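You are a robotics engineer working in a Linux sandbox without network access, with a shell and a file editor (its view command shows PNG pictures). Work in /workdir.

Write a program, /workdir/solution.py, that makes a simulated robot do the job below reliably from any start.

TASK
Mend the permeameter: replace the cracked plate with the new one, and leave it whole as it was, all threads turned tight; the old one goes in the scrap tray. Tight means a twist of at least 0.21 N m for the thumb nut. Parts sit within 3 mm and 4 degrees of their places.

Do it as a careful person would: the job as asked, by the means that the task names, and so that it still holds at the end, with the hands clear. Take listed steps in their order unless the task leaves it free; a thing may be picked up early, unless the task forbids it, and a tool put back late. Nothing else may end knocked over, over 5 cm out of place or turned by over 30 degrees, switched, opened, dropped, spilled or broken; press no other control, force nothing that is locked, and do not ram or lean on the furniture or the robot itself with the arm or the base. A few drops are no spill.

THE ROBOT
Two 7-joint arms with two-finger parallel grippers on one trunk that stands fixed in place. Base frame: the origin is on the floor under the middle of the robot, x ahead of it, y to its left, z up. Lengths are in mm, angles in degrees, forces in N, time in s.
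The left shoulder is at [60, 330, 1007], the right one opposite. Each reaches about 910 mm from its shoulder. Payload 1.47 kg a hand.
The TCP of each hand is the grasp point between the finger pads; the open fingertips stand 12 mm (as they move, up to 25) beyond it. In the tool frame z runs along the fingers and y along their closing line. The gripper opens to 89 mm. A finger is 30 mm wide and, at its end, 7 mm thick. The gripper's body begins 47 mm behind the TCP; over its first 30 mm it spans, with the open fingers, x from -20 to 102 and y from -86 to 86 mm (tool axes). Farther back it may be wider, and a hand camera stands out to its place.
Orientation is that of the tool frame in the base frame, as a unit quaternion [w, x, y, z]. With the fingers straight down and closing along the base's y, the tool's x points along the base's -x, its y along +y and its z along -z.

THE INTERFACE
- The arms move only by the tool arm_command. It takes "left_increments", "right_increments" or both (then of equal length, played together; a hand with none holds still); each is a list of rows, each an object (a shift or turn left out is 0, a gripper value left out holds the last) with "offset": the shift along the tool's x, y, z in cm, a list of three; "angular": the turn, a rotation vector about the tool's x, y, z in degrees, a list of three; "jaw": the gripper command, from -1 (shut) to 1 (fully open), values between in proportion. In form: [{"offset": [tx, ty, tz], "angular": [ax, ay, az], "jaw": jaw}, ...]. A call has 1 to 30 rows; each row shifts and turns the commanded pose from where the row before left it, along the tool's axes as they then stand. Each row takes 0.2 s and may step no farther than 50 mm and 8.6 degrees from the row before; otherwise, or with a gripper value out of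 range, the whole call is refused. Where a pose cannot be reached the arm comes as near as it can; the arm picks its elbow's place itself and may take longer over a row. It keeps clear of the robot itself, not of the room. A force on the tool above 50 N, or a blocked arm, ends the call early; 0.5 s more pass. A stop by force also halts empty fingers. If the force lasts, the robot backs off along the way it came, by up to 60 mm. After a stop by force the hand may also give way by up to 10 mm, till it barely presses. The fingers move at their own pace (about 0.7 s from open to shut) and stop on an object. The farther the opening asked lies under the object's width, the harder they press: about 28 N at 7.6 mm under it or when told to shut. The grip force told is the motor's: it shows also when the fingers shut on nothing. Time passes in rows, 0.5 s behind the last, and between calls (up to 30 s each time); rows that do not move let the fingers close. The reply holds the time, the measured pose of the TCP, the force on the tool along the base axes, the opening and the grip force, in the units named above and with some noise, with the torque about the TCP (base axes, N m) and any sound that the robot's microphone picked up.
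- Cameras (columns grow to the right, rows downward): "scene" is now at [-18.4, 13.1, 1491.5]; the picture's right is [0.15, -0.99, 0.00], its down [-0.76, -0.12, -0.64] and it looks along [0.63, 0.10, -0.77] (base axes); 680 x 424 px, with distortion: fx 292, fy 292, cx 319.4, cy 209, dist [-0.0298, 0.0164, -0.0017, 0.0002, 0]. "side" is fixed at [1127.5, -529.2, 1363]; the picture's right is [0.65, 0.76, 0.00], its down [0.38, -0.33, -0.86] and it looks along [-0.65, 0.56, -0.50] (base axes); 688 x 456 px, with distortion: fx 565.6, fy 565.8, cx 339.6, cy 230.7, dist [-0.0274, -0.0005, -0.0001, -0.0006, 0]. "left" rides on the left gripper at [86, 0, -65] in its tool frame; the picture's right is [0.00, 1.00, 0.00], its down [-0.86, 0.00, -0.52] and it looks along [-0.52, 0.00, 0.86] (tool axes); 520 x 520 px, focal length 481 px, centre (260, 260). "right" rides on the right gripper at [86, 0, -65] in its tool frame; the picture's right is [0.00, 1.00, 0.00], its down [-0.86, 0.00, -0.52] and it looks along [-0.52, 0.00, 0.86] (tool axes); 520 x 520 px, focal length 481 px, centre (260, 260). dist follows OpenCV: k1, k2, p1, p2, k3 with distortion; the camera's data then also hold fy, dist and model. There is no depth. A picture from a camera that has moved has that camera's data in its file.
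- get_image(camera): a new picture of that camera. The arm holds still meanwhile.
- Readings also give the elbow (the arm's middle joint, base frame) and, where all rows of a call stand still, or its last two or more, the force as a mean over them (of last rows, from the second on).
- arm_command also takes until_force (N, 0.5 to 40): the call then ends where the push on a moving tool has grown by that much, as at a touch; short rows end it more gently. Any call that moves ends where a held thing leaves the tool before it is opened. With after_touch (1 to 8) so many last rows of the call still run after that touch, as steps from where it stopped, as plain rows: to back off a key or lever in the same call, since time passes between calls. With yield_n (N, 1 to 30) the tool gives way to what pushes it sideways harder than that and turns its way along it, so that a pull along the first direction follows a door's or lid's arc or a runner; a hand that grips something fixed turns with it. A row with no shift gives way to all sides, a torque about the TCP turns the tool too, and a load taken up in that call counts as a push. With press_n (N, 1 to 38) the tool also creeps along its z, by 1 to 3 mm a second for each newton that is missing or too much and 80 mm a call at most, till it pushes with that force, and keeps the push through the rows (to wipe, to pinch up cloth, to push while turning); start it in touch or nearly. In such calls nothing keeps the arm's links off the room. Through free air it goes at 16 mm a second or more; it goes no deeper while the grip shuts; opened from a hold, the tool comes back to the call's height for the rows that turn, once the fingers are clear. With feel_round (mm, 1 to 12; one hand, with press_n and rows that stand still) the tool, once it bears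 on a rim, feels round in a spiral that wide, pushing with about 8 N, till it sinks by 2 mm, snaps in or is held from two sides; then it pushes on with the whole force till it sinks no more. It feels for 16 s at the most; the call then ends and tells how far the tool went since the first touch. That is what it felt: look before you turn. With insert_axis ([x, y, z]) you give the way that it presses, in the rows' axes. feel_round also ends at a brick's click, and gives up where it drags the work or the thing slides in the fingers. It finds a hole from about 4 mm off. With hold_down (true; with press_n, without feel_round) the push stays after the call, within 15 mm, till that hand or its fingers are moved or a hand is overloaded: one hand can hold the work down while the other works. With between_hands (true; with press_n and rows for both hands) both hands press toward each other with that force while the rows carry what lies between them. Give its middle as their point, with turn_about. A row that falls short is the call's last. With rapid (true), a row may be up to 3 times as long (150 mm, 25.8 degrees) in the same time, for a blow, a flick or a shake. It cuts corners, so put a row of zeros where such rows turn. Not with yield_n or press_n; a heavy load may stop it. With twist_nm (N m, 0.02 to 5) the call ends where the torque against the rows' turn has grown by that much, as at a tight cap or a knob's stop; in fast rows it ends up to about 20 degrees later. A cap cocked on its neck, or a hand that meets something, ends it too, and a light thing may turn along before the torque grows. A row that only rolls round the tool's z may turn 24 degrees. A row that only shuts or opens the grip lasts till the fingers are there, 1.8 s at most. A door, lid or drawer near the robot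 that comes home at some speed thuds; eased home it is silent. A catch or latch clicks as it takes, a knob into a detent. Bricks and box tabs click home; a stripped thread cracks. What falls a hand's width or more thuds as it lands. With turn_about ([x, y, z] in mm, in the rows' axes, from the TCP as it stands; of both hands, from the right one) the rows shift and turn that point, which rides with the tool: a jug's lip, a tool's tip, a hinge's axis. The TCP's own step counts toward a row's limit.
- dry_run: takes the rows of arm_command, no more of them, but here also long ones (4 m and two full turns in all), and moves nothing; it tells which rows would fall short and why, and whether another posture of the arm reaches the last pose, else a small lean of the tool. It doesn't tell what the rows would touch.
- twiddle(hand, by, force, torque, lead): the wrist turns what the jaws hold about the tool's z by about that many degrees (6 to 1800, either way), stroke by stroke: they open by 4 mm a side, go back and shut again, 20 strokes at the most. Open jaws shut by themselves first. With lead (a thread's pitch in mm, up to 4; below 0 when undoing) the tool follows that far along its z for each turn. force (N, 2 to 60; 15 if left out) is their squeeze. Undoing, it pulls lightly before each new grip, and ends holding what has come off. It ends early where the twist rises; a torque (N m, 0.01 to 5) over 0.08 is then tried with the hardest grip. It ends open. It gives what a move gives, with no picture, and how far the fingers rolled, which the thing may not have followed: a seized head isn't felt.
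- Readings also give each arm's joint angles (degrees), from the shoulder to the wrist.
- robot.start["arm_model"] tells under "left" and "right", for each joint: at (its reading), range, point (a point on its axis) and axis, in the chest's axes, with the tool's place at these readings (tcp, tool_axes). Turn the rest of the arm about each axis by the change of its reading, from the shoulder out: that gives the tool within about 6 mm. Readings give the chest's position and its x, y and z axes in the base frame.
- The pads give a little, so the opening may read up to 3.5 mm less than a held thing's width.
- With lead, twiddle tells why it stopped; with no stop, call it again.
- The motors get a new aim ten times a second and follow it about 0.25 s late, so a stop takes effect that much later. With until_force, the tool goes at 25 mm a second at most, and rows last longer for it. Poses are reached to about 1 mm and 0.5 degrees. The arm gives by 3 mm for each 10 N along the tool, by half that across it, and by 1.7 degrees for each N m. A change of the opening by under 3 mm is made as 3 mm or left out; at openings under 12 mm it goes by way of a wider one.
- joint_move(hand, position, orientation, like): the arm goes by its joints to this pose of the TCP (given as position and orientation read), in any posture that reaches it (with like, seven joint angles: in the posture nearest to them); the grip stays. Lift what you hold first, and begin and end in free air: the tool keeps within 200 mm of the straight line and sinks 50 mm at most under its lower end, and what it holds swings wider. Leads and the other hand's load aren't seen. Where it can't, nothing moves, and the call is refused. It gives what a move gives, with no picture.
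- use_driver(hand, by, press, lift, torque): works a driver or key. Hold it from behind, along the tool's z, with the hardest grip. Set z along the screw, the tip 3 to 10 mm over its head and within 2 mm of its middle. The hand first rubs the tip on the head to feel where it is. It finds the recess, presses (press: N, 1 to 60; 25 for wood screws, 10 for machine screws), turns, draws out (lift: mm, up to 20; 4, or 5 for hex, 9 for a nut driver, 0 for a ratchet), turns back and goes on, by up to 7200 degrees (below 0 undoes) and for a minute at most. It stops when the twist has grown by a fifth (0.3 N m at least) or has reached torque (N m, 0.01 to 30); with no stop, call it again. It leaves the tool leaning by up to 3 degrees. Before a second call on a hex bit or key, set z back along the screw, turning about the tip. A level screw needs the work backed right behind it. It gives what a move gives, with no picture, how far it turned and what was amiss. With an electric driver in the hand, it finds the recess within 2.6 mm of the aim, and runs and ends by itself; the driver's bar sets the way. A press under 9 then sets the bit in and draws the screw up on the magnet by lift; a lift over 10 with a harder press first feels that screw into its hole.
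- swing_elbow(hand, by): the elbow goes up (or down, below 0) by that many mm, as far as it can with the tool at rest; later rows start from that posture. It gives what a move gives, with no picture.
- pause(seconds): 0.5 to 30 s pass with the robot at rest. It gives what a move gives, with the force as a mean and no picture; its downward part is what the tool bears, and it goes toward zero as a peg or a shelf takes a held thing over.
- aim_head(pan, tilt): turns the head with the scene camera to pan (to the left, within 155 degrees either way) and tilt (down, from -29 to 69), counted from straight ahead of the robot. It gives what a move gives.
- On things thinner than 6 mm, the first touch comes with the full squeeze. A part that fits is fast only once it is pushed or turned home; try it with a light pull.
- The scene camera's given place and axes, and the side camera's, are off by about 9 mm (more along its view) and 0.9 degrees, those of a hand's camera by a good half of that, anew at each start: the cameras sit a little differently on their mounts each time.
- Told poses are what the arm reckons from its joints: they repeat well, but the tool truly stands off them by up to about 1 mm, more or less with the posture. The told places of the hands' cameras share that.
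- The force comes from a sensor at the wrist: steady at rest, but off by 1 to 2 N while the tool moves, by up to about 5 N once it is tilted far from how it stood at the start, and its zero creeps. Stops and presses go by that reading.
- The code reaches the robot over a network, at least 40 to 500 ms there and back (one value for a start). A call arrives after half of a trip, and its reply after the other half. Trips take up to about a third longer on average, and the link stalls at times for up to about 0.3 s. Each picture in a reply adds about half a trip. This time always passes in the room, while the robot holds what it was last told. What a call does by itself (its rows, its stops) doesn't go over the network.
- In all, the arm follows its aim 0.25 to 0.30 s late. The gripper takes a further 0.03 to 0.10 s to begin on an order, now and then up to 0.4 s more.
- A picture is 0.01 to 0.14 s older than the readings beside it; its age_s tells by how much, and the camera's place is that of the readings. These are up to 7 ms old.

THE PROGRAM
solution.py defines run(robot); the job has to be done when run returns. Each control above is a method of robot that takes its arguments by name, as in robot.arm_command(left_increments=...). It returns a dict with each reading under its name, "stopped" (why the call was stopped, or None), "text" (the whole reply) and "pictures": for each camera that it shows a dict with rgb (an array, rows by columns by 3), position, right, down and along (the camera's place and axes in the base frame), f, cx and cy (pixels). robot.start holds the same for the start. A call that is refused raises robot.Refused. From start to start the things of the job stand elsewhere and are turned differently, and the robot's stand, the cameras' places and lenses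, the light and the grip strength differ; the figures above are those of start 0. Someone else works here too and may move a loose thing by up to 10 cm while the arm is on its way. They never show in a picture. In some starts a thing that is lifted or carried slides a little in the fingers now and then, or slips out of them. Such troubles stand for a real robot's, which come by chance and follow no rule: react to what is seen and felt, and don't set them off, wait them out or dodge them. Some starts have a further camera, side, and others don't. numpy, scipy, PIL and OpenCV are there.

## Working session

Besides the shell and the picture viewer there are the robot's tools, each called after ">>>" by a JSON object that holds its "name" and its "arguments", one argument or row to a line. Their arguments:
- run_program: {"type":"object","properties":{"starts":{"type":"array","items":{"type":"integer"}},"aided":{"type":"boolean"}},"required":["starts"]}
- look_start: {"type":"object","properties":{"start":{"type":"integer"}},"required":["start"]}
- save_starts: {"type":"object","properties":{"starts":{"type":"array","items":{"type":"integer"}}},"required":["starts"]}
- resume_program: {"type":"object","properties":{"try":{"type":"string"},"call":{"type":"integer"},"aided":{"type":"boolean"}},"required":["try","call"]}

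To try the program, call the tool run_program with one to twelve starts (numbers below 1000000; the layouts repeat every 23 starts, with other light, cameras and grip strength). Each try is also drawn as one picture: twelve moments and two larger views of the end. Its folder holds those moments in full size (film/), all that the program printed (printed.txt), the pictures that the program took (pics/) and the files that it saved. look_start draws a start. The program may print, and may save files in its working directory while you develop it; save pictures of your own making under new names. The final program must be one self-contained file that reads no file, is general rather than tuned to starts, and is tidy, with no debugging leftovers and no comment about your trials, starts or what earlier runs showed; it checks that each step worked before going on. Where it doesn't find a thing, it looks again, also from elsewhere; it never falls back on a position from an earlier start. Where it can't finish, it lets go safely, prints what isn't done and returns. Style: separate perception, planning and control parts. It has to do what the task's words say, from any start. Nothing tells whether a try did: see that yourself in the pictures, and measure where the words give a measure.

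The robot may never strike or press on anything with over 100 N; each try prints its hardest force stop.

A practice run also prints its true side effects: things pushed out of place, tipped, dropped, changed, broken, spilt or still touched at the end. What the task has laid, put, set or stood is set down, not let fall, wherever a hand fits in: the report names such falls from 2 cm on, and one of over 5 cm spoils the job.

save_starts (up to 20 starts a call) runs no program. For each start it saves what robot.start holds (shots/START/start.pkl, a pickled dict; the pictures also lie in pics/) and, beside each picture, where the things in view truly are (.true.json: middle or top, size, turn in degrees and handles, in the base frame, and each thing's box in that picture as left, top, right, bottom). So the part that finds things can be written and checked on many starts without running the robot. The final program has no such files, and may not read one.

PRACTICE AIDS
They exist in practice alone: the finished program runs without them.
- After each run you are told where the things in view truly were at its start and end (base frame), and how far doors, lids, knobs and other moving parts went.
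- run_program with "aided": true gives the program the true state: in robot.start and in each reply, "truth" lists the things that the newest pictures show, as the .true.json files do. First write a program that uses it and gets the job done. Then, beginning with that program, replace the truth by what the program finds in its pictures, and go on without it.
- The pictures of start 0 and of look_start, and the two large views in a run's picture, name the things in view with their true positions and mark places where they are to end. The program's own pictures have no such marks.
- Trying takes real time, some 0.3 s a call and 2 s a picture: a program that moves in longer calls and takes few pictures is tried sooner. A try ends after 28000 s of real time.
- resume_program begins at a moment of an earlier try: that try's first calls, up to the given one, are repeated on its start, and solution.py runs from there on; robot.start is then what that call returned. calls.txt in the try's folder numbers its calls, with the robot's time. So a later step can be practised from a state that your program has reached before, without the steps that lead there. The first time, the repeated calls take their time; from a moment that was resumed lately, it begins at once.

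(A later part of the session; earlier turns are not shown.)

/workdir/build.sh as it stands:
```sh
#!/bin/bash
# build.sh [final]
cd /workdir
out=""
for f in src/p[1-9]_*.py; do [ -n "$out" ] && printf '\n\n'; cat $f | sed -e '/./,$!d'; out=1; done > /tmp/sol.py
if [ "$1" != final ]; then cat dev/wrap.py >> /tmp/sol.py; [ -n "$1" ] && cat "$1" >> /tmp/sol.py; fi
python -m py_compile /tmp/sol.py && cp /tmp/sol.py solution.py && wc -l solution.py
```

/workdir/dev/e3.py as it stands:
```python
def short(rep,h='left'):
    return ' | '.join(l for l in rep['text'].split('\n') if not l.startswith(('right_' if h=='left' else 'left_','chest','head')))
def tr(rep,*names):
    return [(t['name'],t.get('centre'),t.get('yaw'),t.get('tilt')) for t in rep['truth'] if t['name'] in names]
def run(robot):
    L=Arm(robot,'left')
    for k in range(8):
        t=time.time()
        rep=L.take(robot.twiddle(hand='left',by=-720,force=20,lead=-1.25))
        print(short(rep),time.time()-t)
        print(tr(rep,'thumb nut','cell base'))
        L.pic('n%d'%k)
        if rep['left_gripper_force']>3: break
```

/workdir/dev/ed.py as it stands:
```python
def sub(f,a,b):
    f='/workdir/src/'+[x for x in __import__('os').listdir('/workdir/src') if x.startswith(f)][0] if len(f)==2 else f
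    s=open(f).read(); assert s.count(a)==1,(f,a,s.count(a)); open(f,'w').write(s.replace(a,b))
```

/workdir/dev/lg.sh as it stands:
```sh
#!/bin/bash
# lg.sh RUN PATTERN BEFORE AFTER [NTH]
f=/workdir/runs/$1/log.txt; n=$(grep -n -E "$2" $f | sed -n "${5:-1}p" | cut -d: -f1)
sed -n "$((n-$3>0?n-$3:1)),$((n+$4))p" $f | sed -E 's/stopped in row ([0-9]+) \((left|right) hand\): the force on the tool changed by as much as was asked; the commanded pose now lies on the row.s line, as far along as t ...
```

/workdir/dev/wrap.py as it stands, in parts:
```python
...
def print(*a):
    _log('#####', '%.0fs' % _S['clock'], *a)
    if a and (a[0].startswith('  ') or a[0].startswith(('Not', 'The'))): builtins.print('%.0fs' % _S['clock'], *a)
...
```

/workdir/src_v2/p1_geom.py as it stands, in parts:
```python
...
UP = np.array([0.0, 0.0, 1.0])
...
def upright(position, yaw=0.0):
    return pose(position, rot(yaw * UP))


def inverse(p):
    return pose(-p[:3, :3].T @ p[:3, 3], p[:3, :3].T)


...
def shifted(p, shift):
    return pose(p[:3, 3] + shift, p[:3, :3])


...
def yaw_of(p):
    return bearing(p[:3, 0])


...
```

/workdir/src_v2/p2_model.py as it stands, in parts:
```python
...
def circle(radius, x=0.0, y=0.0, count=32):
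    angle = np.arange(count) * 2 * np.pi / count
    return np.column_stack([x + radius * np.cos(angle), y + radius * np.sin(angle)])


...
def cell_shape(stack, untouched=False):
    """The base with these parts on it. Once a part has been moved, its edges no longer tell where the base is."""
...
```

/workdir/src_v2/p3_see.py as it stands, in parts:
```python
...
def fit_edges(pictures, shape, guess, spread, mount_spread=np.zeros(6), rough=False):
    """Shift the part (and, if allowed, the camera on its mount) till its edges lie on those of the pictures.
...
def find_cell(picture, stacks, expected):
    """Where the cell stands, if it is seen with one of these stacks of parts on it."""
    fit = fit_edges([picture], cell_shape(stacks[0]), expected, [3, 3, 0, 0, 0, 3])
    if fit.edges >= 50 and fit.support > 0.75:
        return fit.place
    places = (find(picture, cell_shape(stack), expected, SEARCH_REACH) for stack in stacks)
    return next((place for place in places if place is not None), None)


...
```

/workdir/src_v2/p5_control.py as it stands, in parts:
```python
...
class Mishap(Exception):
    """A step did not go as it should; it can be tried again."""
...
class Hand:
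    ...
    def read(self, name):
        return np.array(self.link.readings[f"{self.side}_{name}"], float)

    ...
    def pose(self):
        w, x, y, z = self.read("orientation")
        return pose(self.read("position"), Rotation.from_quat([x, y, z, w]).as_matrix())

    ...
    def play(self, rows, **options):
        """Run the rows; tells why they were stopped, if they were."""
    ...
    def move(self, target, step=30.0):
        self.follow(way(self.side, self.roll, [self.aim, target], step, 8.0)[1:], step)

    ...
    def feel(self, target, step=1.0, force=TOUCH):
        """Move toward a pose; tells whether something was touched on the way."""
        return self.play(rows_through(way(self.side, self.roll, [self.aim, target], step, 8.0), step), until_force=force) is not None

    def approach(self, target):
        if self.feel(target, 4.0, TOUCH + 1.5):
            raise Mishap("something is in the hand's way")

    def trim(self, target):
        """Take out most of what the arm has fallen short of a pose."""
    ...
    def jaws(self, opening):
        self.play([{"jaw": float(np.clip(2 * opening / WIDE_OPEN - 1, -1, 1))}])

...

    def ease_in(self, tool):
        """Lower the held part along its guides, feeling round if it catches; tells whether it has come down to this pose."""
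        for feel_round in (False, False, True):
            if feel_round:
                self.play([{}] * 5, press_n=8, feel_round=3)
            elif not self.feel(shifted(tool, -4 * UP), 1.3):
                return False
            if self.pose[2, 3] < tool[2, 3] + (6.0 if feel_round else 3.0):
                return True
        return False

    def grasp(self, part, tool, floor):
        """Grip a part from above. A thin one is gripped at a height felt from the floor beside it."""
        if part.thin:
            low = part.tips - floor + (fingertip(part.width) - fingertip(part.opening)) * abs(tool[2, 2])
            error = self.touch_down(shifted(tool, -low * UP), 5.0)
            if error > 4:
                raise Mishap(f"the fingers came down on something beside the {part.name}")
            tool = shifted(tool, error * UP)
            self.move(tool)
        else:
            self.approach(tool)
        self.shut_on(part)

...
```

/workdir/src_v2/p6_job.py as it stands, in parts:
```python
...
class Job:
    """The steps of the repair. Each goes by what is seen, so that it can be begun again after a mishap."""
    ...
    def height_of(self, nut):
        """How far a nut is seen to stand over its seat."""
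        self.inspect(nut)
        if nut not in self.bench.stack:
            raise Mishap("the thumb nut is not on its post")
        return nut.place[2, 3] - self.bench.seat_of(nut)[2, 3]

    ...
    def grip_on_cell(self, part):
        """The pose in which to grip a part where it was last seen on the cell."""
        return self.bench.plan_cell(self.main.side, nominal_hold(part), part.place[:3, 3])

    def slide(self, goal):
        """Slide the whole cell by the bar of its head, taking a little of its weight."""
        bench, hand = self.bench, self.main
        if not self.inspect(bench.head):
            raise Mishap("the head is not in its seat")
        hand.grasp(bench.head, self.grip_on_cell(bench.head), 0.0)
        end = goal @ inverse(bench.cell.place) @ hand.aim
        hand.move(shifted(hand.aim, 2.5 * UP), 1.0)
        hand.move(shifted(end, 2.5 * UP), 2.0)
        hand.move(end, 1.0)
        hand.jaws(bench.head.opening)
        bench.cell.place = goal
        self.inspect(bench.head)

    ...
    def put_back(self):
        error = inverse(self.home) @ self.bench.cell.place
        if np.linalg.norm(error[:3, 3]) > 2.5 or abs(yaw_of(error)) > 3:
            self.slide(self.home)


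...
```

```bash
cd /workdir; grep -h find_in_hand runs/018_*/log.txt | sed -E 's/ at \[[^]]*\] yaw [-0-9.]+//; s/ +/ /g' | cut -c1-150; python dev/show.py 018_start18 391 018_start12 418 $(grep -h "find_in_hand.*new plate" runs/018_start12/log.txt | tail -1 | sed -E 's/.*#([0-9]+):.*/\1/')
```

```text
 find_in_hand #53: thumb nut tilt 0.0 sup 0.52/84 pur 1.00 ERR [-0.3 -0.8] z -0.3 held [ 0.4 -0.1 28.8] change [ 0.4 -0.1 0.5]
 find_in_hand #86: thumb nut tilt 0.6 sup 0.54/84 pur 1.00 ERR [-0.2 0. ] z 0.1 held [-0.6 -0. 29.8] change [-0.6 -0. 1.6]
 find_in_hand #102: cell head tilt 0.0 sup 0.94/236 pur 0.99 ERR [-0.9 -0.5] z -0.2 yaw -0.4 held [ 0.2 -0.1 36.4] change [ 0.2 -0.1 -1.3]
 find_in_hand #118: brass soil ring tilt 0.0 sup 0.95/348 pur 1.00 ERR [-0.6 -0.5] z 0.2 held [ 0.4 0. 39.3] change [0.4 0. 0.7]
 find_in_hand #142: cracked plate tilt 0.0 sup 0.89/132 pur 0.83 ERR [-0.5 0.2] z 1.0 held [ 0.7 -0. 22.9] change [ 0.7 -0. -0.3]
 find_in_hand #181: cracked plate tilt 0.0 sup 0.91/121 pur 1.00 ERR [0.5 0.7] z -0.4 held [ 0.1 -0.6 22.8] change [ 0.1 -0.6 -0.3]
 find_in_hand #216: new plate tilt 0.0 sup 0.91/98 pur 1.00 ERR [-0.5 -0.3] z 0.0 held [-5.3 0. 25.1] change [ 1. 0. -0.2]
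 find_in_hand #239: new plate tilt 0.3 sup 0.86/132 pur 1.00 ERR [-0.3 -0.1] z 0.5 held [ 0.8 -0. 22.3] change [ 0.8 -0. -0.8]
 find_in_hand #242: new plate tilt 0.0 sup 0.88/132 pur 0.90 ERR [-0.3 -0. ] z 1.0 held [ 0.9 -0.1 22.3] change [ 0. -0. -0.]
 find_in_hand #272: brass soil ring tilt 0.0 sup 0.96/344 pur 1.00 ERR [-0.6 -1.1] z 0.9 held [ 0.8 0. 38.3] change [ 0.8 0. -0.3]
 find_in_hand #276: brass soil ring tilt 0.0 sup 0.96/342 pur 1.00 ERR [-0.7 -0.6] z 0.3 held [ 0.8 -0. 38.3] change [ 0.1 -0. -0. ]
 find_in_hand #316: cell head tilt 0.0 sup 0.83/238 pur 0.99 ERR [-0.6 0.3] z -0.1 yaw 0.3 held [-0.6 -0.1 39. ] change [-0.6 -0.1 1.3]
 find_in_hand #320: cell head tilt 0.4 sup 0.93/239 pur 0.99 ERR [-0.5 -0.4] z 0.8 yaw 0.4 held [-0.3 -0.1 38.7] change [ 0.3 0. -0.3]
 find_in_hand #350: thumb nut tilt 0.0 sup 0.66/61 pur 1.00 ERR [-1. -0.1] z -0.4 held [-0.4 0. 28.3] change [-0.4 0. -0. ]
 find_in_hand #353: thumb nut tilt 0.0 sup 0.73/62 pur 1.00 ERR [-0.9 -1. ] z -0.4 ttilt 1 held [-0.5 0. 28.4] change [-0.2 -0. 0.1]
 find_in_hand #415: thumb nut tilt 0.0 sup 0.50/84 pur 1.00 ERR [-0.3 -0.2] z -0.4 held [ 2. -0. 29.1] change [ 2. -0. 0.8]
 find_in_hand #418: thumb nut tilt 0.0 sup 0.61/84 pur 1.00 ERR [-0.6 -0.7] z 0.3 held [ 1.7 -0. 29.4] change [-0.3 -0. 0.2]
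 find_in_hand #56: thumb nut tilt 0.0 sup 0.49/85 pur 1.00 ERR [0.6 0.3] z -0.2 held [-0.2 -0. 30. ] change [-0.2 -0. 1.8]
 find_in_hand #85: thumb nut tilt 0.0 sup 0.79/68 pur 1.00 ERR [ 0.1 -0.2] z 0.4 held [ 0. -0. 29.] change [ 0. -0. 0.8]
 find_in_hand #102: cell head tilt 0.0 sup 0.94/216 pur 0.99 ERR [-0.1 0.1] z 0.1 yaw -0.3 held [ 0.6 -0.1 37.3] change [ 0.6 -0.1 -0.4]
 find_in_hand #119: brass soil ring tilt 0.2 sup 0.90/290 pur 1.00 ERR [-0. 0.4] z 0.0 held [ 0.1 -0. 37.9] change [ 0.1 -0. -0.8]
 find_in_hand #143: cracked plate tilt 0.0 sup 0.81/130 pur 0.79 ERR [ 0.2 -0.4] z 0.8 held [ 0.9 -0.1 22.8] change [ 0.9 -0.1 -0.3]
 find_in_hand #182: cracked plate tilt 0.3 sup 0.93/122 pur 1.00 ERR [-1.1 -0.4] z 1.0 held [-0.4 0.8 22.6] change [ 0.4 0.8 -1.1]
 find_in_hand #230: new plate tilt 0.0 sup 0.91/124 pur 1.00 ERR [0.7 0.1] z 0.5 held [ 0.8 -0.1 22.3] change [ 0.8 -0.1 -0.8]
 find_in_hand #234: new plate tilt 0.0 sup 0.84/124 pur 0.92 ERR [ 0.3 -0.6] z 1.3 held [ 0.7 -0.1 22.3] change [-0.1 -0. 0.1]
 find_in_hand #264: brass soil ring tilt 0.0 sup 0.94/299 pur 1.00 ERR [0.8 0.3] z 0.6 held [-0.3 -0.1 39.5] change [-0.3 -0.1 0.8]
 find_in_hand #268: brass soil ring tilt 0.3 sup 0.93/299 pur 1.00 ERR [-0.2 0.6] z 0.2 held [-0.3 -0.1 39.5] change [-0. -0. 0.]
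 find_in_hand #301: cell head tilt 0.0 sup 0.86/220 pur 0.99 ERR [-0.5 0.8] z -0.6 yaw 0.3 held [ 0. -0. 39.3] change [ 0. -0. 1.5]
 find_in_hand #305: cell head tilt 0.0 sup 0.88/222 pur 0.99 ERR [-0.1 0.3] z -0.6 yaw 0.2 held [ 0.2 -0.1 39.1] change [ 0.2 -0.1 -0.2]
 find_in_hand #333: thumb nut tilt 0.0 sup 0.42/62 pur 1.00 ERR [-0.5 0.3] z -0.2 held [-0.8 -0.1 27.9] change [-0.8 -0.1 -0.3]
 find_in_hand #336: thumb nut tilt 0.0 sup 0.42/62 pur 1.00 ERR [0.9 0.4] z -0.3 held [-0.9 -0.1 27.9] change [-0.1 0. -0. ]
 find_in_hand #398: thumb nut tilt 0.0 sup 0.80/61 pur 1.00 ERR [0.1 0.5] z 0.5 held [-0.2 -0.1 28.2] change [-0.2 -0.1 -0.1]
 find_in_hand #401: thumb nut tilt 0.3 sup 0.98/61 pur 1.00 ERR [-0. -0.4] z 0.5 ttilt 1 held [-0.2 -0.1 28.1] change [ 0. 0. -0.1]
 find_in_hand #78: thumb nut tilt 0.4 sup 0.49/86 pur 1.00 ERR [-0.2 -0.7] z -0.0 held [-0.1 -0. 28.6] change [-0.1 -0. 0.3]
 find_in_hand #107: thumb nut tilt 0.0 sup 0.51/86 pur 1.00 ERR [-0.6 -0.3] z 0.4 held [ 0.4 -0.1 28.4] change [ 0.4 -0.1 0.1]
 find_in_hand #123: cell head tilt 0.0 sup 0.91/221 pur 0.99 ERR [-0.3 -0. ] z 0.5 yaw -0.1 held [-0. -0. 36.3] change [-0. -0. -1.4]
 find_in_hand #140: brass soil ring tilt 0.3 sup 0.89/299 pur 1.00 ERR [-0.7 -0.3] z 0.3 held [ 1.9 0. 37.9] change [ 1.9 0. -0.8]
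 find_in_hand #163: cracked plate tilt 0.0 sup 0.84/132 pur 0.79 ERR [ 0.3 -1. ] z 0.7 held [ 0.8 -0. 22.2] change [ 0.8 -0. -1. ]
 find_in_hand #202: cracked plate tilt 0.2 sup 0.93/120 pur 1.00 ERR [ 0.3 -0.3] z -0.4 held [-0. 0.2 23.1] change [-0. 0.2 -0. ]
 find_in_hand #236: new plate tilt 0.2 sup 0.90/124 pur 1.00 ERR [ 0.8 -0.9] z 1.1 held [ 1.1 -0.1 21.9] change [ 1.1 -0.1 -1.2]
 find_in_hand #240: new plate tilt 0.2 sup 0.81/124 pur 0.95 ERR [ 0.5 -0.9] z 1.0 held [ 1. -0. 22.] change [-0.1 0. 0.1]
 find_in_hand #270: brass soil ring tilt 0.0 sup 0.92/292 pur 1.00 ERR [ 1.4 -0.4] z 0.5 held [ 0.1 -0. 38.2] change [ 0.1 -0. -0.4]
 find_in_hand #273: brass soil ring tilt 0.0 sup 0.90/292 pur 1.00 ERR [-0.3 -0.7] z 1.0 held [ 0.1 -0. 38.2] change [-0. -0. -0.]
 find_in_hand #306: cell head tilt 0.2 sup 0.87/231 pur 0.99 ERR [-0.1 -0.2] z -0.0 yaw 0.1 held [ 0.9 -0. 37.3] change [ 0.9 -0. -0.4]
 find_in_hand #310: cell head tilt 0.0 sup 0.91/250 pur 1.00 ERR [-0.3 0. ] z 0.6 yaw 0.1 ttilt 1 held [ 0.9 0. 43. ] change [-0.1 0. 5.7]
 find_in_hand #340: thumb nut tilt 0.0 sup 0.39/62 pur 1.00 ERR [ 0.7 -0.2] z 0.7 held [ 1.2 0. 27.9] change [ 1.2 0. -0.3]
 find_in_hand #343: thumb nut tilt 0.0 sup 0.42/62 pur 1.00 ERR [0.5 0.1] z -0.4 held [ 0.7 -0. 28.2] change [-0.5 -0. 0.3]
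 find_in_hand #388: thumb nut tilt 0.0 sup 0.64/78 pur 1.00 ERR [ 0.6 -0.1] z 0.7 held [-0.5 -0. 28.5] change [-0.5 -0. 0.3]
 find_in_hand #391: thumb nut tilt 0.0 sup 0.71/78 pur 1.00 ERR [-0.4 -0.4] z -0.1 held [-0.6 -0. 28.6] change [-0.1 -0. 0. ]
```

View /workdir/view/a.png

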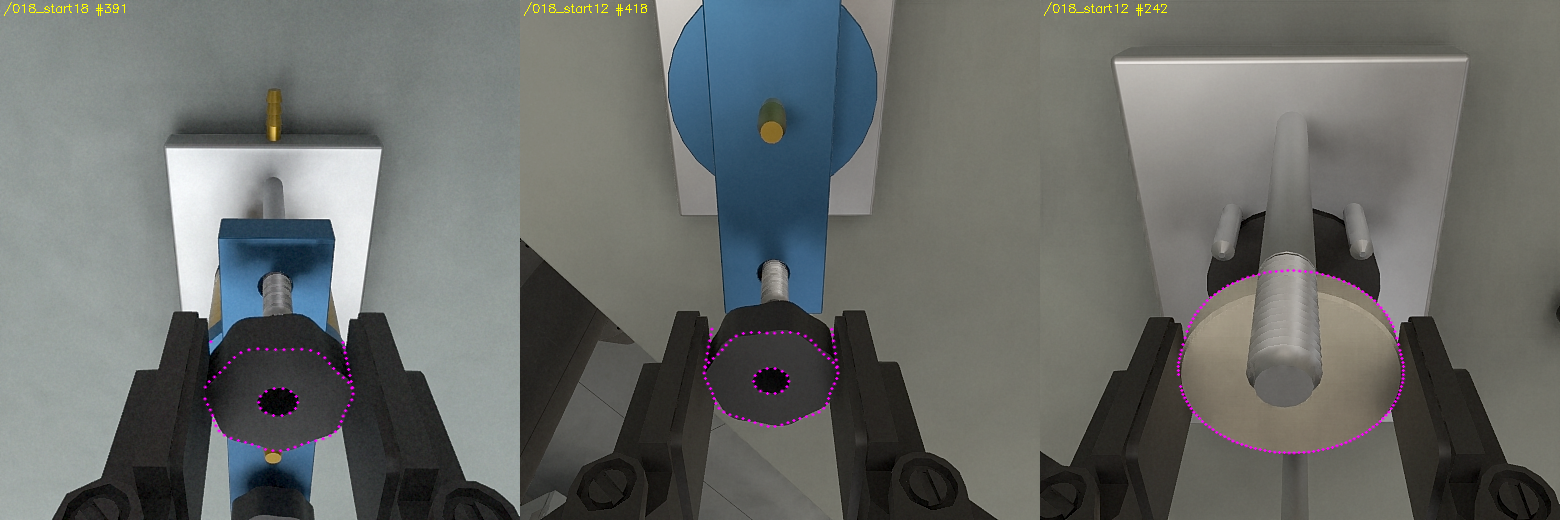

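```bash
cd /workdir; grep -h find_cell runs/018_*/log.txt | sed -E 's/.*sup ([0-9.]+)\/([0-9]+).*ERR \[ *([-0-9.]+) +([-0-9.]+) *\].*yaw ([-0-9.]+).*/\1\/\2(\3,\4,\5)/' | sort | awk 'NR<=24 || NR%12==0' | tr '\n' ' '; echo; grep -hE "find #" runs/018_*/log.txt | sed -E 's/.*: ([a-z ]+) at.*sup ([0-9.]+)\/([0-9]+) pur ([0-9.]+).*ERR \[ *([-0-9.]+) +([-0-9.]+) *\].*/\2\/\3 \1(\5,\6)/' | sort | head -30 | tr '\n' ';'
```

```text
0.79/189(0.9,4.6,0.5) 0.89/198(-0.4,-0.3,0.3) 0.90/198(-0.4,-0.3,0.3) 0.91/197(0.4,-0.3,0.2) 0.92/191(-1.,-0.4,0.3) 0.92/196(-0.2,-0.3,0.3) 0.92/198(-0.3,-0.4,0.3) 0.92/202(0.1,-0.1,-0.2) 0.93/136(0.1,-0.2,-0.4) 0.93/140(-1.3,-0.9,0.3) 0.93/199(0.5,-0.3,0.3) 0.94/134(-0.2,-1.3,0.1) 0.95/175(-0.4,-0.6,0.3) 0.95/189(-1.2,-0.6,0.3) 0.95/190(-0.9,-0.4,0.4) 0.95/191(-0.2,-0.2,-0.3) 0.95/191(-0.4,-0.2,0.4) 0.95/219(-0.5,0.2,-0.1) 0.96/188(0.3,-0.8,0.2) 0.96/190(-1.,-0.4,0.4) 0.96/190(0.1,0.,-0.3) 0.96/191(-0.9,0.,0.4) 0.96/203(-0.,0.1,-0.1) 0.96/227(-1.6,-0.8,-0.4) 0.98/248(-1.3,-0.6,-0.4) 0.99/197(-1.3,-0.7,-0.4) 1.00/131(-1.7,-0.7,0.3) 1.00/136(-0.1,-0.2,0.5) 1.00/205(-0.2,-0.9,0.1) 
      find #13: new plate NONE ;      find #13: new plate NONE ;      find #13: new plate NONE ;      find #13: scrap NONE ;      find #13: scrap NONE ;      find #13: scrap NONE ;      find #16: new plate NONE ;      find #16: new plate NONE ;      find #16: scrap NONE ;      find #16: scrap NONE ;      find #19: new plate NONE ;      find #19: new plate NONE ;      find #19: new plate NONE ;      find #19: scrap NONE ;      find #19: scrap NONE ;      find #19: scrap NONE ;      find #209: new plate NONE ;      find #22: new plate NONE ;      find #22: new plate NONE ;      find #22: new plate NONE ;      find #22: scrap NONE ;      find #22: scrap NONE ;      find #22: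 scrap NONE ;      find #25: new plate NONE ;      find #25: new plate NONE ;      find #25: scrap NONE ;      find #25: scrap NONE ;      find #25: scrap NONE ;0.84/353 cell(8.5,1.6);0.86/64 cracked plate(-2.9,-2.9);
```

```bash
cd /workdir; grep -l "find #209: new plate NONE" runs/018_*/log.txt; W=170 dev/lg.sh 018_start12 "find #209" 6 8; grep -hE "find #" runs/018_*/log.txt | grep -v NONE | sed -E 's/.*: ([a-z ]+) at.*sup ([0-9.]+)\/([0-9]+) pur ([0-9.]+).*ERR \[ *([-0-9.]+) +([-0-9.]+) *\].*/\2\/\3 \1(\5,\6)/' | sort | head -14 | tr '\n' ';'; python dev/show.py 018_start12 209
```

```text
runs/018_start13/log.txt
##### 0s find the cell, the new plate and the scrap tray
1 1s l 1rows p[ 366.1 282.9 1101.4] F[0.1 0. 0. ] Mz 0.00 w 88.8 g 0 J7 -144 [follow<move<survey]
2 4s l 11rows p[ 329.4 429.8 1120.5] F[ 0.2 -0.1 0.2] Mz 0.00 w 88.8 g 0 J7 -93 [follow<move<hover<rest]
3 6s r 2rows p[ 384.3 -75.4 1099.5] F[ 0.2 0.1 -0.4] Mz 0.01 w 88.8 g 0 J7 -141 [follow<move<survey]
4 9s r 12rows p[ 329.6 -430.4 1121. ] F[ 0.2 0.1 -0.2] Mz 0.02 w 88.8 g 0 J7 -104 [follow<move<hover<rest]
5 10s r aim_head {'pan': 0, 'tilt': 48} p[ 329.9 -429.9 1120.9] F[ 0.1 0.2 -0.1] Mz 0.02 w 88.8 g 0 J7 -104 [look_from_head<survey]
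7 17s l 16rows p[ 699.9 184. 1045.4] F[ 0.2 -0.1 0.2] Mz 0.00 w 88.8 g 0 J7 -7 [follow<move<hover<views]
0.84/353 cell(8.5,1.6);0.86/64 cracked plate(-2.9,-2.9);0.88/32 cracked plate(-0.5,-0.2);0.88/64 new plate(0.4,-0.1);0.88/77 thumb nut(-0.,0.5);0.88/77 thumb nut(-1.1,-0.8);0.89/128 scrap(-1.7,-0.7);0.89/164 brass soil ring(0.2,0.4);0.89/187 cell head(-0.9,0.);0.89/275 cell head(-0.3,-1.1);0.89/64 new plate(-0.1,0.2);0.89/64 new plate(-0.2,-0.2);0.89/73 thumb nut(0.2,-0.4);0.90/189 cell head(0.6,0.9);Traceback (most recent call last):
  File "/workdir/dev/show.py", line 23, in <module>
    n=int(a);im=base(run,n);p=pic(run,n)
                ~~~~^^^^^^^
  File "/workdir/dev/show.py", line 18, in base
    return cv2.resize(np.uint8(255*(data(run,n)['rgb'][:,:,::-1]/255)**0.75),None,fx=k,fy=k,interpolation=cv2.INTER_CUBIC)
                                    ~~~~^^^^^^^
  File "/workdir/dev/show.py", line 6, in data
    f=sorted((g for g in glob.glob(f'{run}/pics/*.png') if '/000_' not in g),key=lambda g:int(os.path.basename(g).split('_')[0]))[calls.index(n)];d=json.load(open(f[:-4]+'.json'));d['rgb']=cv2.imread(f)[:,:,::-1].copy();return d
                                                                                                                                  ~~~~~~~~~~~^^^
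ValueError: 209 is not in list
```

View /workdir/view/a.png

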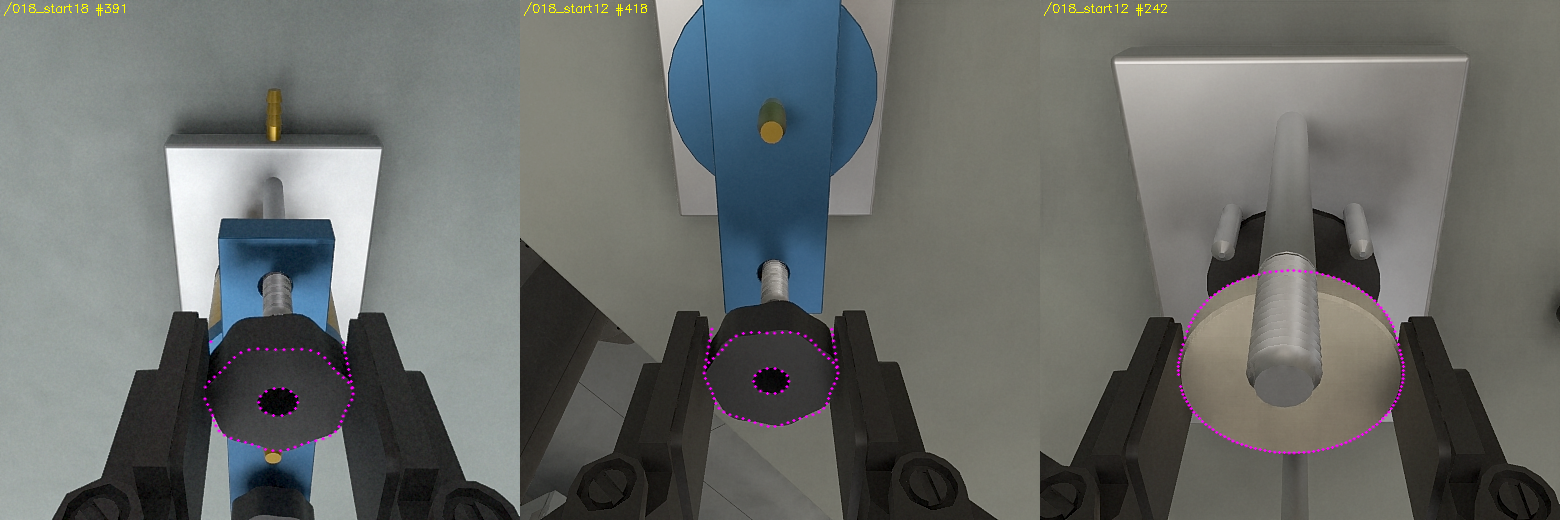

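```bash
cd /workdir; W=150 dev/lg.sh 018_start13 "find #209" 6 14; python dev/show.py 018_start13 209 212 215
```

```text
 find #205: new plate at [604.9 -34.8 739.7] yaw 0.0 tilt 0.0 sup 0.89/64 pur 1.00 ERR [-0.1 0.2] z -0.3 
206 689s l 1rows p[603.6 -36.4 912.6] F[ 0.3 -0.3 0.9] Mz -0.01 w 67.0 g 0 J7 -0 [follow<move<hover<line_up]
207 691s l 5rows p[604.7 -35.9 818.7] F[ 0. -0.3 0.6] Mz -0.01 w 67.0 g 0 J7 -0 [follow<move<line_up<pick]
 find #209: new plate NONE 
210 694s l 5rows p[604.3 -36.3 912. ] F[ 0.5 -0.8 0.1] Mz -0.01 w 67.0 g 0 J7 -0 [follow<move<rise<hover]
211 698s l 20rows p[ 328.6 429. 1120.6] F[ 0.4 -1. 0. ] Mz -0.02 w 67.0 g 0 J7 16 [follow<move<hover<rest]
212 703s r 19rows p[666.7 0.5 958.7] F[ 0. 0.2 -0.5] Mz 0.01 w 67.3 g 0 J7 -6 [follow<move<hover<views]
 find #214: new plate at [ 554.4 -115.7 739.7] yaw 0.0 tilt 0.0 sup 0.97/34 pur 1.00 ERR [0.4 0.3] z -0.3 
215 708s r 19rows p[ 328.5 -429.9 1118.2] F[ 0.4 0.3 -0.1] Mz 0.00 w 67.3 g 0 J7 21 [follow<move<hover<rest]
216 713s l 21rows p[ 552.2 -117.8 911.8] F[ 0.7 -0.1 0.6] Mz -0.01 w 67.0 g 0 J7 2 [follow<move<hover<line_up]
 find #218: new plate at [ 554.4 -116.1 739.6] yaw 0.0 tilt 0.0 sup 0.88/64 pur 1.00 ERR [ 0.4 -0.1] z -0.4 
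219 715s l 1rows p[ 552.7 -117.3 912.1] F[ 0.2 -0.7 0.4] Mz -0.02 w 67.0 g 0 J7 2 [follow<move<hover<line_up]
220 716s l 5rows p[ 552.2 -117.9 817.5] F[ 0.2 -0.2 0.7] Mz -0.01 w 67.0 g 0 J7 1 [follow<move<line_up<pick]Traceback (most recent call last):
  File "/workdir/dev/show.py", line 23, in <module>
    n=int(a);im=base(run,n);p=pic(run,n)
                ~~~~^^^^^^^
  File "/workdir/dev/show.py", line 18, in base
    return cv2.resize(np.uint8(255*(data(run,n)['rgb'][:,:,::-1]/255)**0.75),None,fx=k,fy=k,interpolation=cv2.INTER_CUBIC)
                                    ~~~~^^^^^^^
  File "/workdir/dev/show.py", line 6, in data
    f=sorted((g for g in glob.glob(f'{run}/pics/*.png') if '/000_' not in g),key=lambda g:int(os.path.basename(g).split('_')[0]))[calls.index(n)];d=json.load(open(f[:-4]+'.json'));d['rgb']=cv2.imread(f)[:,:,::-1].copy();return d
                                                                                                                                  ~~~~~~~~~~~^^^
ValueError: 212 is not in list
```

```bash
cd /workdir; cat > /tmp/edit3.py <<'EOF'
exec(open('/workdir/dev/ed.py').read())
s=open('/workdir/src/p5_control.py').read()
a=s.index('    def ease_in(self'); b=s.index('    def grasp(self')
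s=s[:a]+'''    def ease_in(self, tool):
        """Lower the held part along its guides; tells whether it has come down to this pose.

        If it catches, it is pressed lightly, and then felt round. A part that slides in the fingers ends a little early.
        """
        if not self.feel(shifted(tool, -4 * UP), 1.3):
            return False
        for allowance, options in ((3.0, {}), (6.0, {"feel_round": 3})):
            if self.pose[2, 3] > tool[2, 3] + allowance:
                self.play([{}] * 10, press_n=8, **options)
        return self.pose[2, 3] < tool[2, 3] + 6.0

'''+s[b:]
open('/workdir/src/p5_control.py','w').write(s)
sub('p3','''    fit = fit_edges([picture], cell_shape(stacks[0]), expected, [3, 3, 0, 0, 0, 3])
    if fit.edges >= 50 and fit.support > 0.75:
        return fit.place
''','''    shape, spread = cell_shape(stacks[0]), [3, 3, 0, 0, 0, 3]
    fit = fit_edges([picture], shape, expected, spread)
    if fit.support < 0.9:
        guesses = [fit.place @ upright((x, y, 0), turn) for x, y in circle(5, count=6) for turn in (-3, 3)]
        fit = max([fit] + [fit_edges([picture], shape, guess, spread) for guess in guesses], key=lambda f: f.support)
    if fit.edges >= 50 and fit.support > 0.75:
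        return fit.place
''')
sub('p6','''        hand.move(end, 1.0)
''','''        hand.trim(shifted(end, 2.5 * UP))
        hand.move(end, 1.0)
''')
sub('p6','''        error = inverse(self.home) @ self.bench.cell.place
        if np.linalg.norm(error[:3, 3]) > 2.5 or abs(yaw_of(error)) > 3:
            self.slide(self.home)
''','''        for allowance in (2.5, 3.0, 8.0, 20.0):
            error = inverse(self.home) @ self.bench.cell.place
            if max(np.linalg.norm(error[:3, 3]), abs(yaw_of(error))) < allowance:
                return
            self.slide(self.home)
        raise Mishap("the cell has not come back to its place")
''')
EOF
python /tmp/edit3.py; grep -l "twist\|break" dev/e*.py; grep -n -B3 -A14 "angular" dev/e3.py | head -50
```

```text
dev/e3.py
dev/e4.py
dev/e7.py
dev/e8.py
```

```bash
cd /workdir; grep -n "twist\|break" dev/e[3478].py | cut -c1-220; sed -n 1,45p dev/e8.py | cut -c1-200
```

```text
dev/e3.py:13:        if rep['left_gripper_force']>3: break
dev/e4.py:12:        if not L.last['stopped'] and L.F[2]>-2: break
dev/e7.py:10:        if rep['stopped']: break
dev/e8.py:15:    L.roll(240,0.7,rate=8,twist_nm=0.1)
dev/e8.py:21:        if abs(L.last['left_moment'][2])>0.36: break
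def run(robot):
    L=Arm(robot,'left');Rr=Arm(robot,'right')
    Rr.go([380,-300,1100],down(0))
    L.last=Rr.last
    n=np.array([637,140,0.]);Z=np.array([0,0,1.])
    L.go([560,140,1000],down(30))
    L.turn_to(100,n+920*Z);L.jaw(46)
    L.go(n+861.5*Z,step=10,until_force=5);weigh(L)
    L.jaw(10);weigh(L)
    for k in range(8):
        L.cmd([{'angular':[0,0,-3]},{},{}],True)
    print(tr(L.last,'thumb nut','cell base'))
    L.roll(-150,-0.5)
    print(tr(L.last,'thumb nut','cell base'))
    L.roll(240,0.7,rate=8,twist_nm=0.1)
    print(tr(L.last,'thumb nut','cell base'))
    weigh(L)
    for k in range(8):
        L.cmd([{'angular':[0,0,3]},{},{}],True)
        print(tr(L.last,'thumb nut','cell base'))
        if abs(L.last['left_moment'][2])>0.36: break
    L.jaw(46);L.sync();L.go(n+861.5*Z,down(150))
    rep=L.take(robot.twiddle(hand='left',by=-200,force=20,lead=-1.25),True);print(tr(L.last,'thumb nut','cell base'))
    rep=L.take(robot.twiddle(hand='left',by=500,force=15,lead=1.25,torque=0.3),True);print(tr(L.last,'thumb nut','cell base'))
    L.sync();L.go(n+861.5*Z,down(yawof(L.R)));L.jaw(10);weigh(L)
    for k in range(6):
        L.cmd([{'angular':[0,0,-2]},{},{}],True)
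    L.jaw(50)
    L.go(n+920*Z);L.turn_to(89,[636,90,920]);L.go([636,90,822.5+tip(32)],step=10,until_force=5);weigh(L);L.jaw(10)
    for k in range(5):
        L.go(L.cp+[0,0,2]);weigh(L)
    print(tr(L.last,*ALL))
    L.go(L.cp-[0,0,10],step=2)
    L.jaw(50)
```

```bash
cd /workdir; cat > dev/e10.py <<'EOF'

_stand = Job.stand_down
def _stand2(self):
    out = []
    try:
        for nut in self.bench.nuts:
            if nut not in self.bench.stack or nut.place is None: continue
            self.height_of(nut); hand = self.main
            hand.approach(self.grip_on_cell(nut)); hand.jaws(5); hand.play([{}] * 3)
            m0, ms = hand.read('moment')[2], []
            for k in range(9):
                hand.play([{'angular': [0, 0, -1.5]}, {}, {}]); ms.append(round(abs(float(hand.read('moment')[2] - m0)), 2))
                if len(ms) > 2 and ms[-1] < max(ms) - 0.015 and max(ms) > 0.1: break
            hand.jaws(nut.opening); out.append(ms)
    except Mishap as e: out.append(str(e))
    builtins.print('break', out)
    _stand(self)
Job.stand_down = _stand2
EOF
./build.sh dev/e10.py
```

```text
1651 solution.py
```

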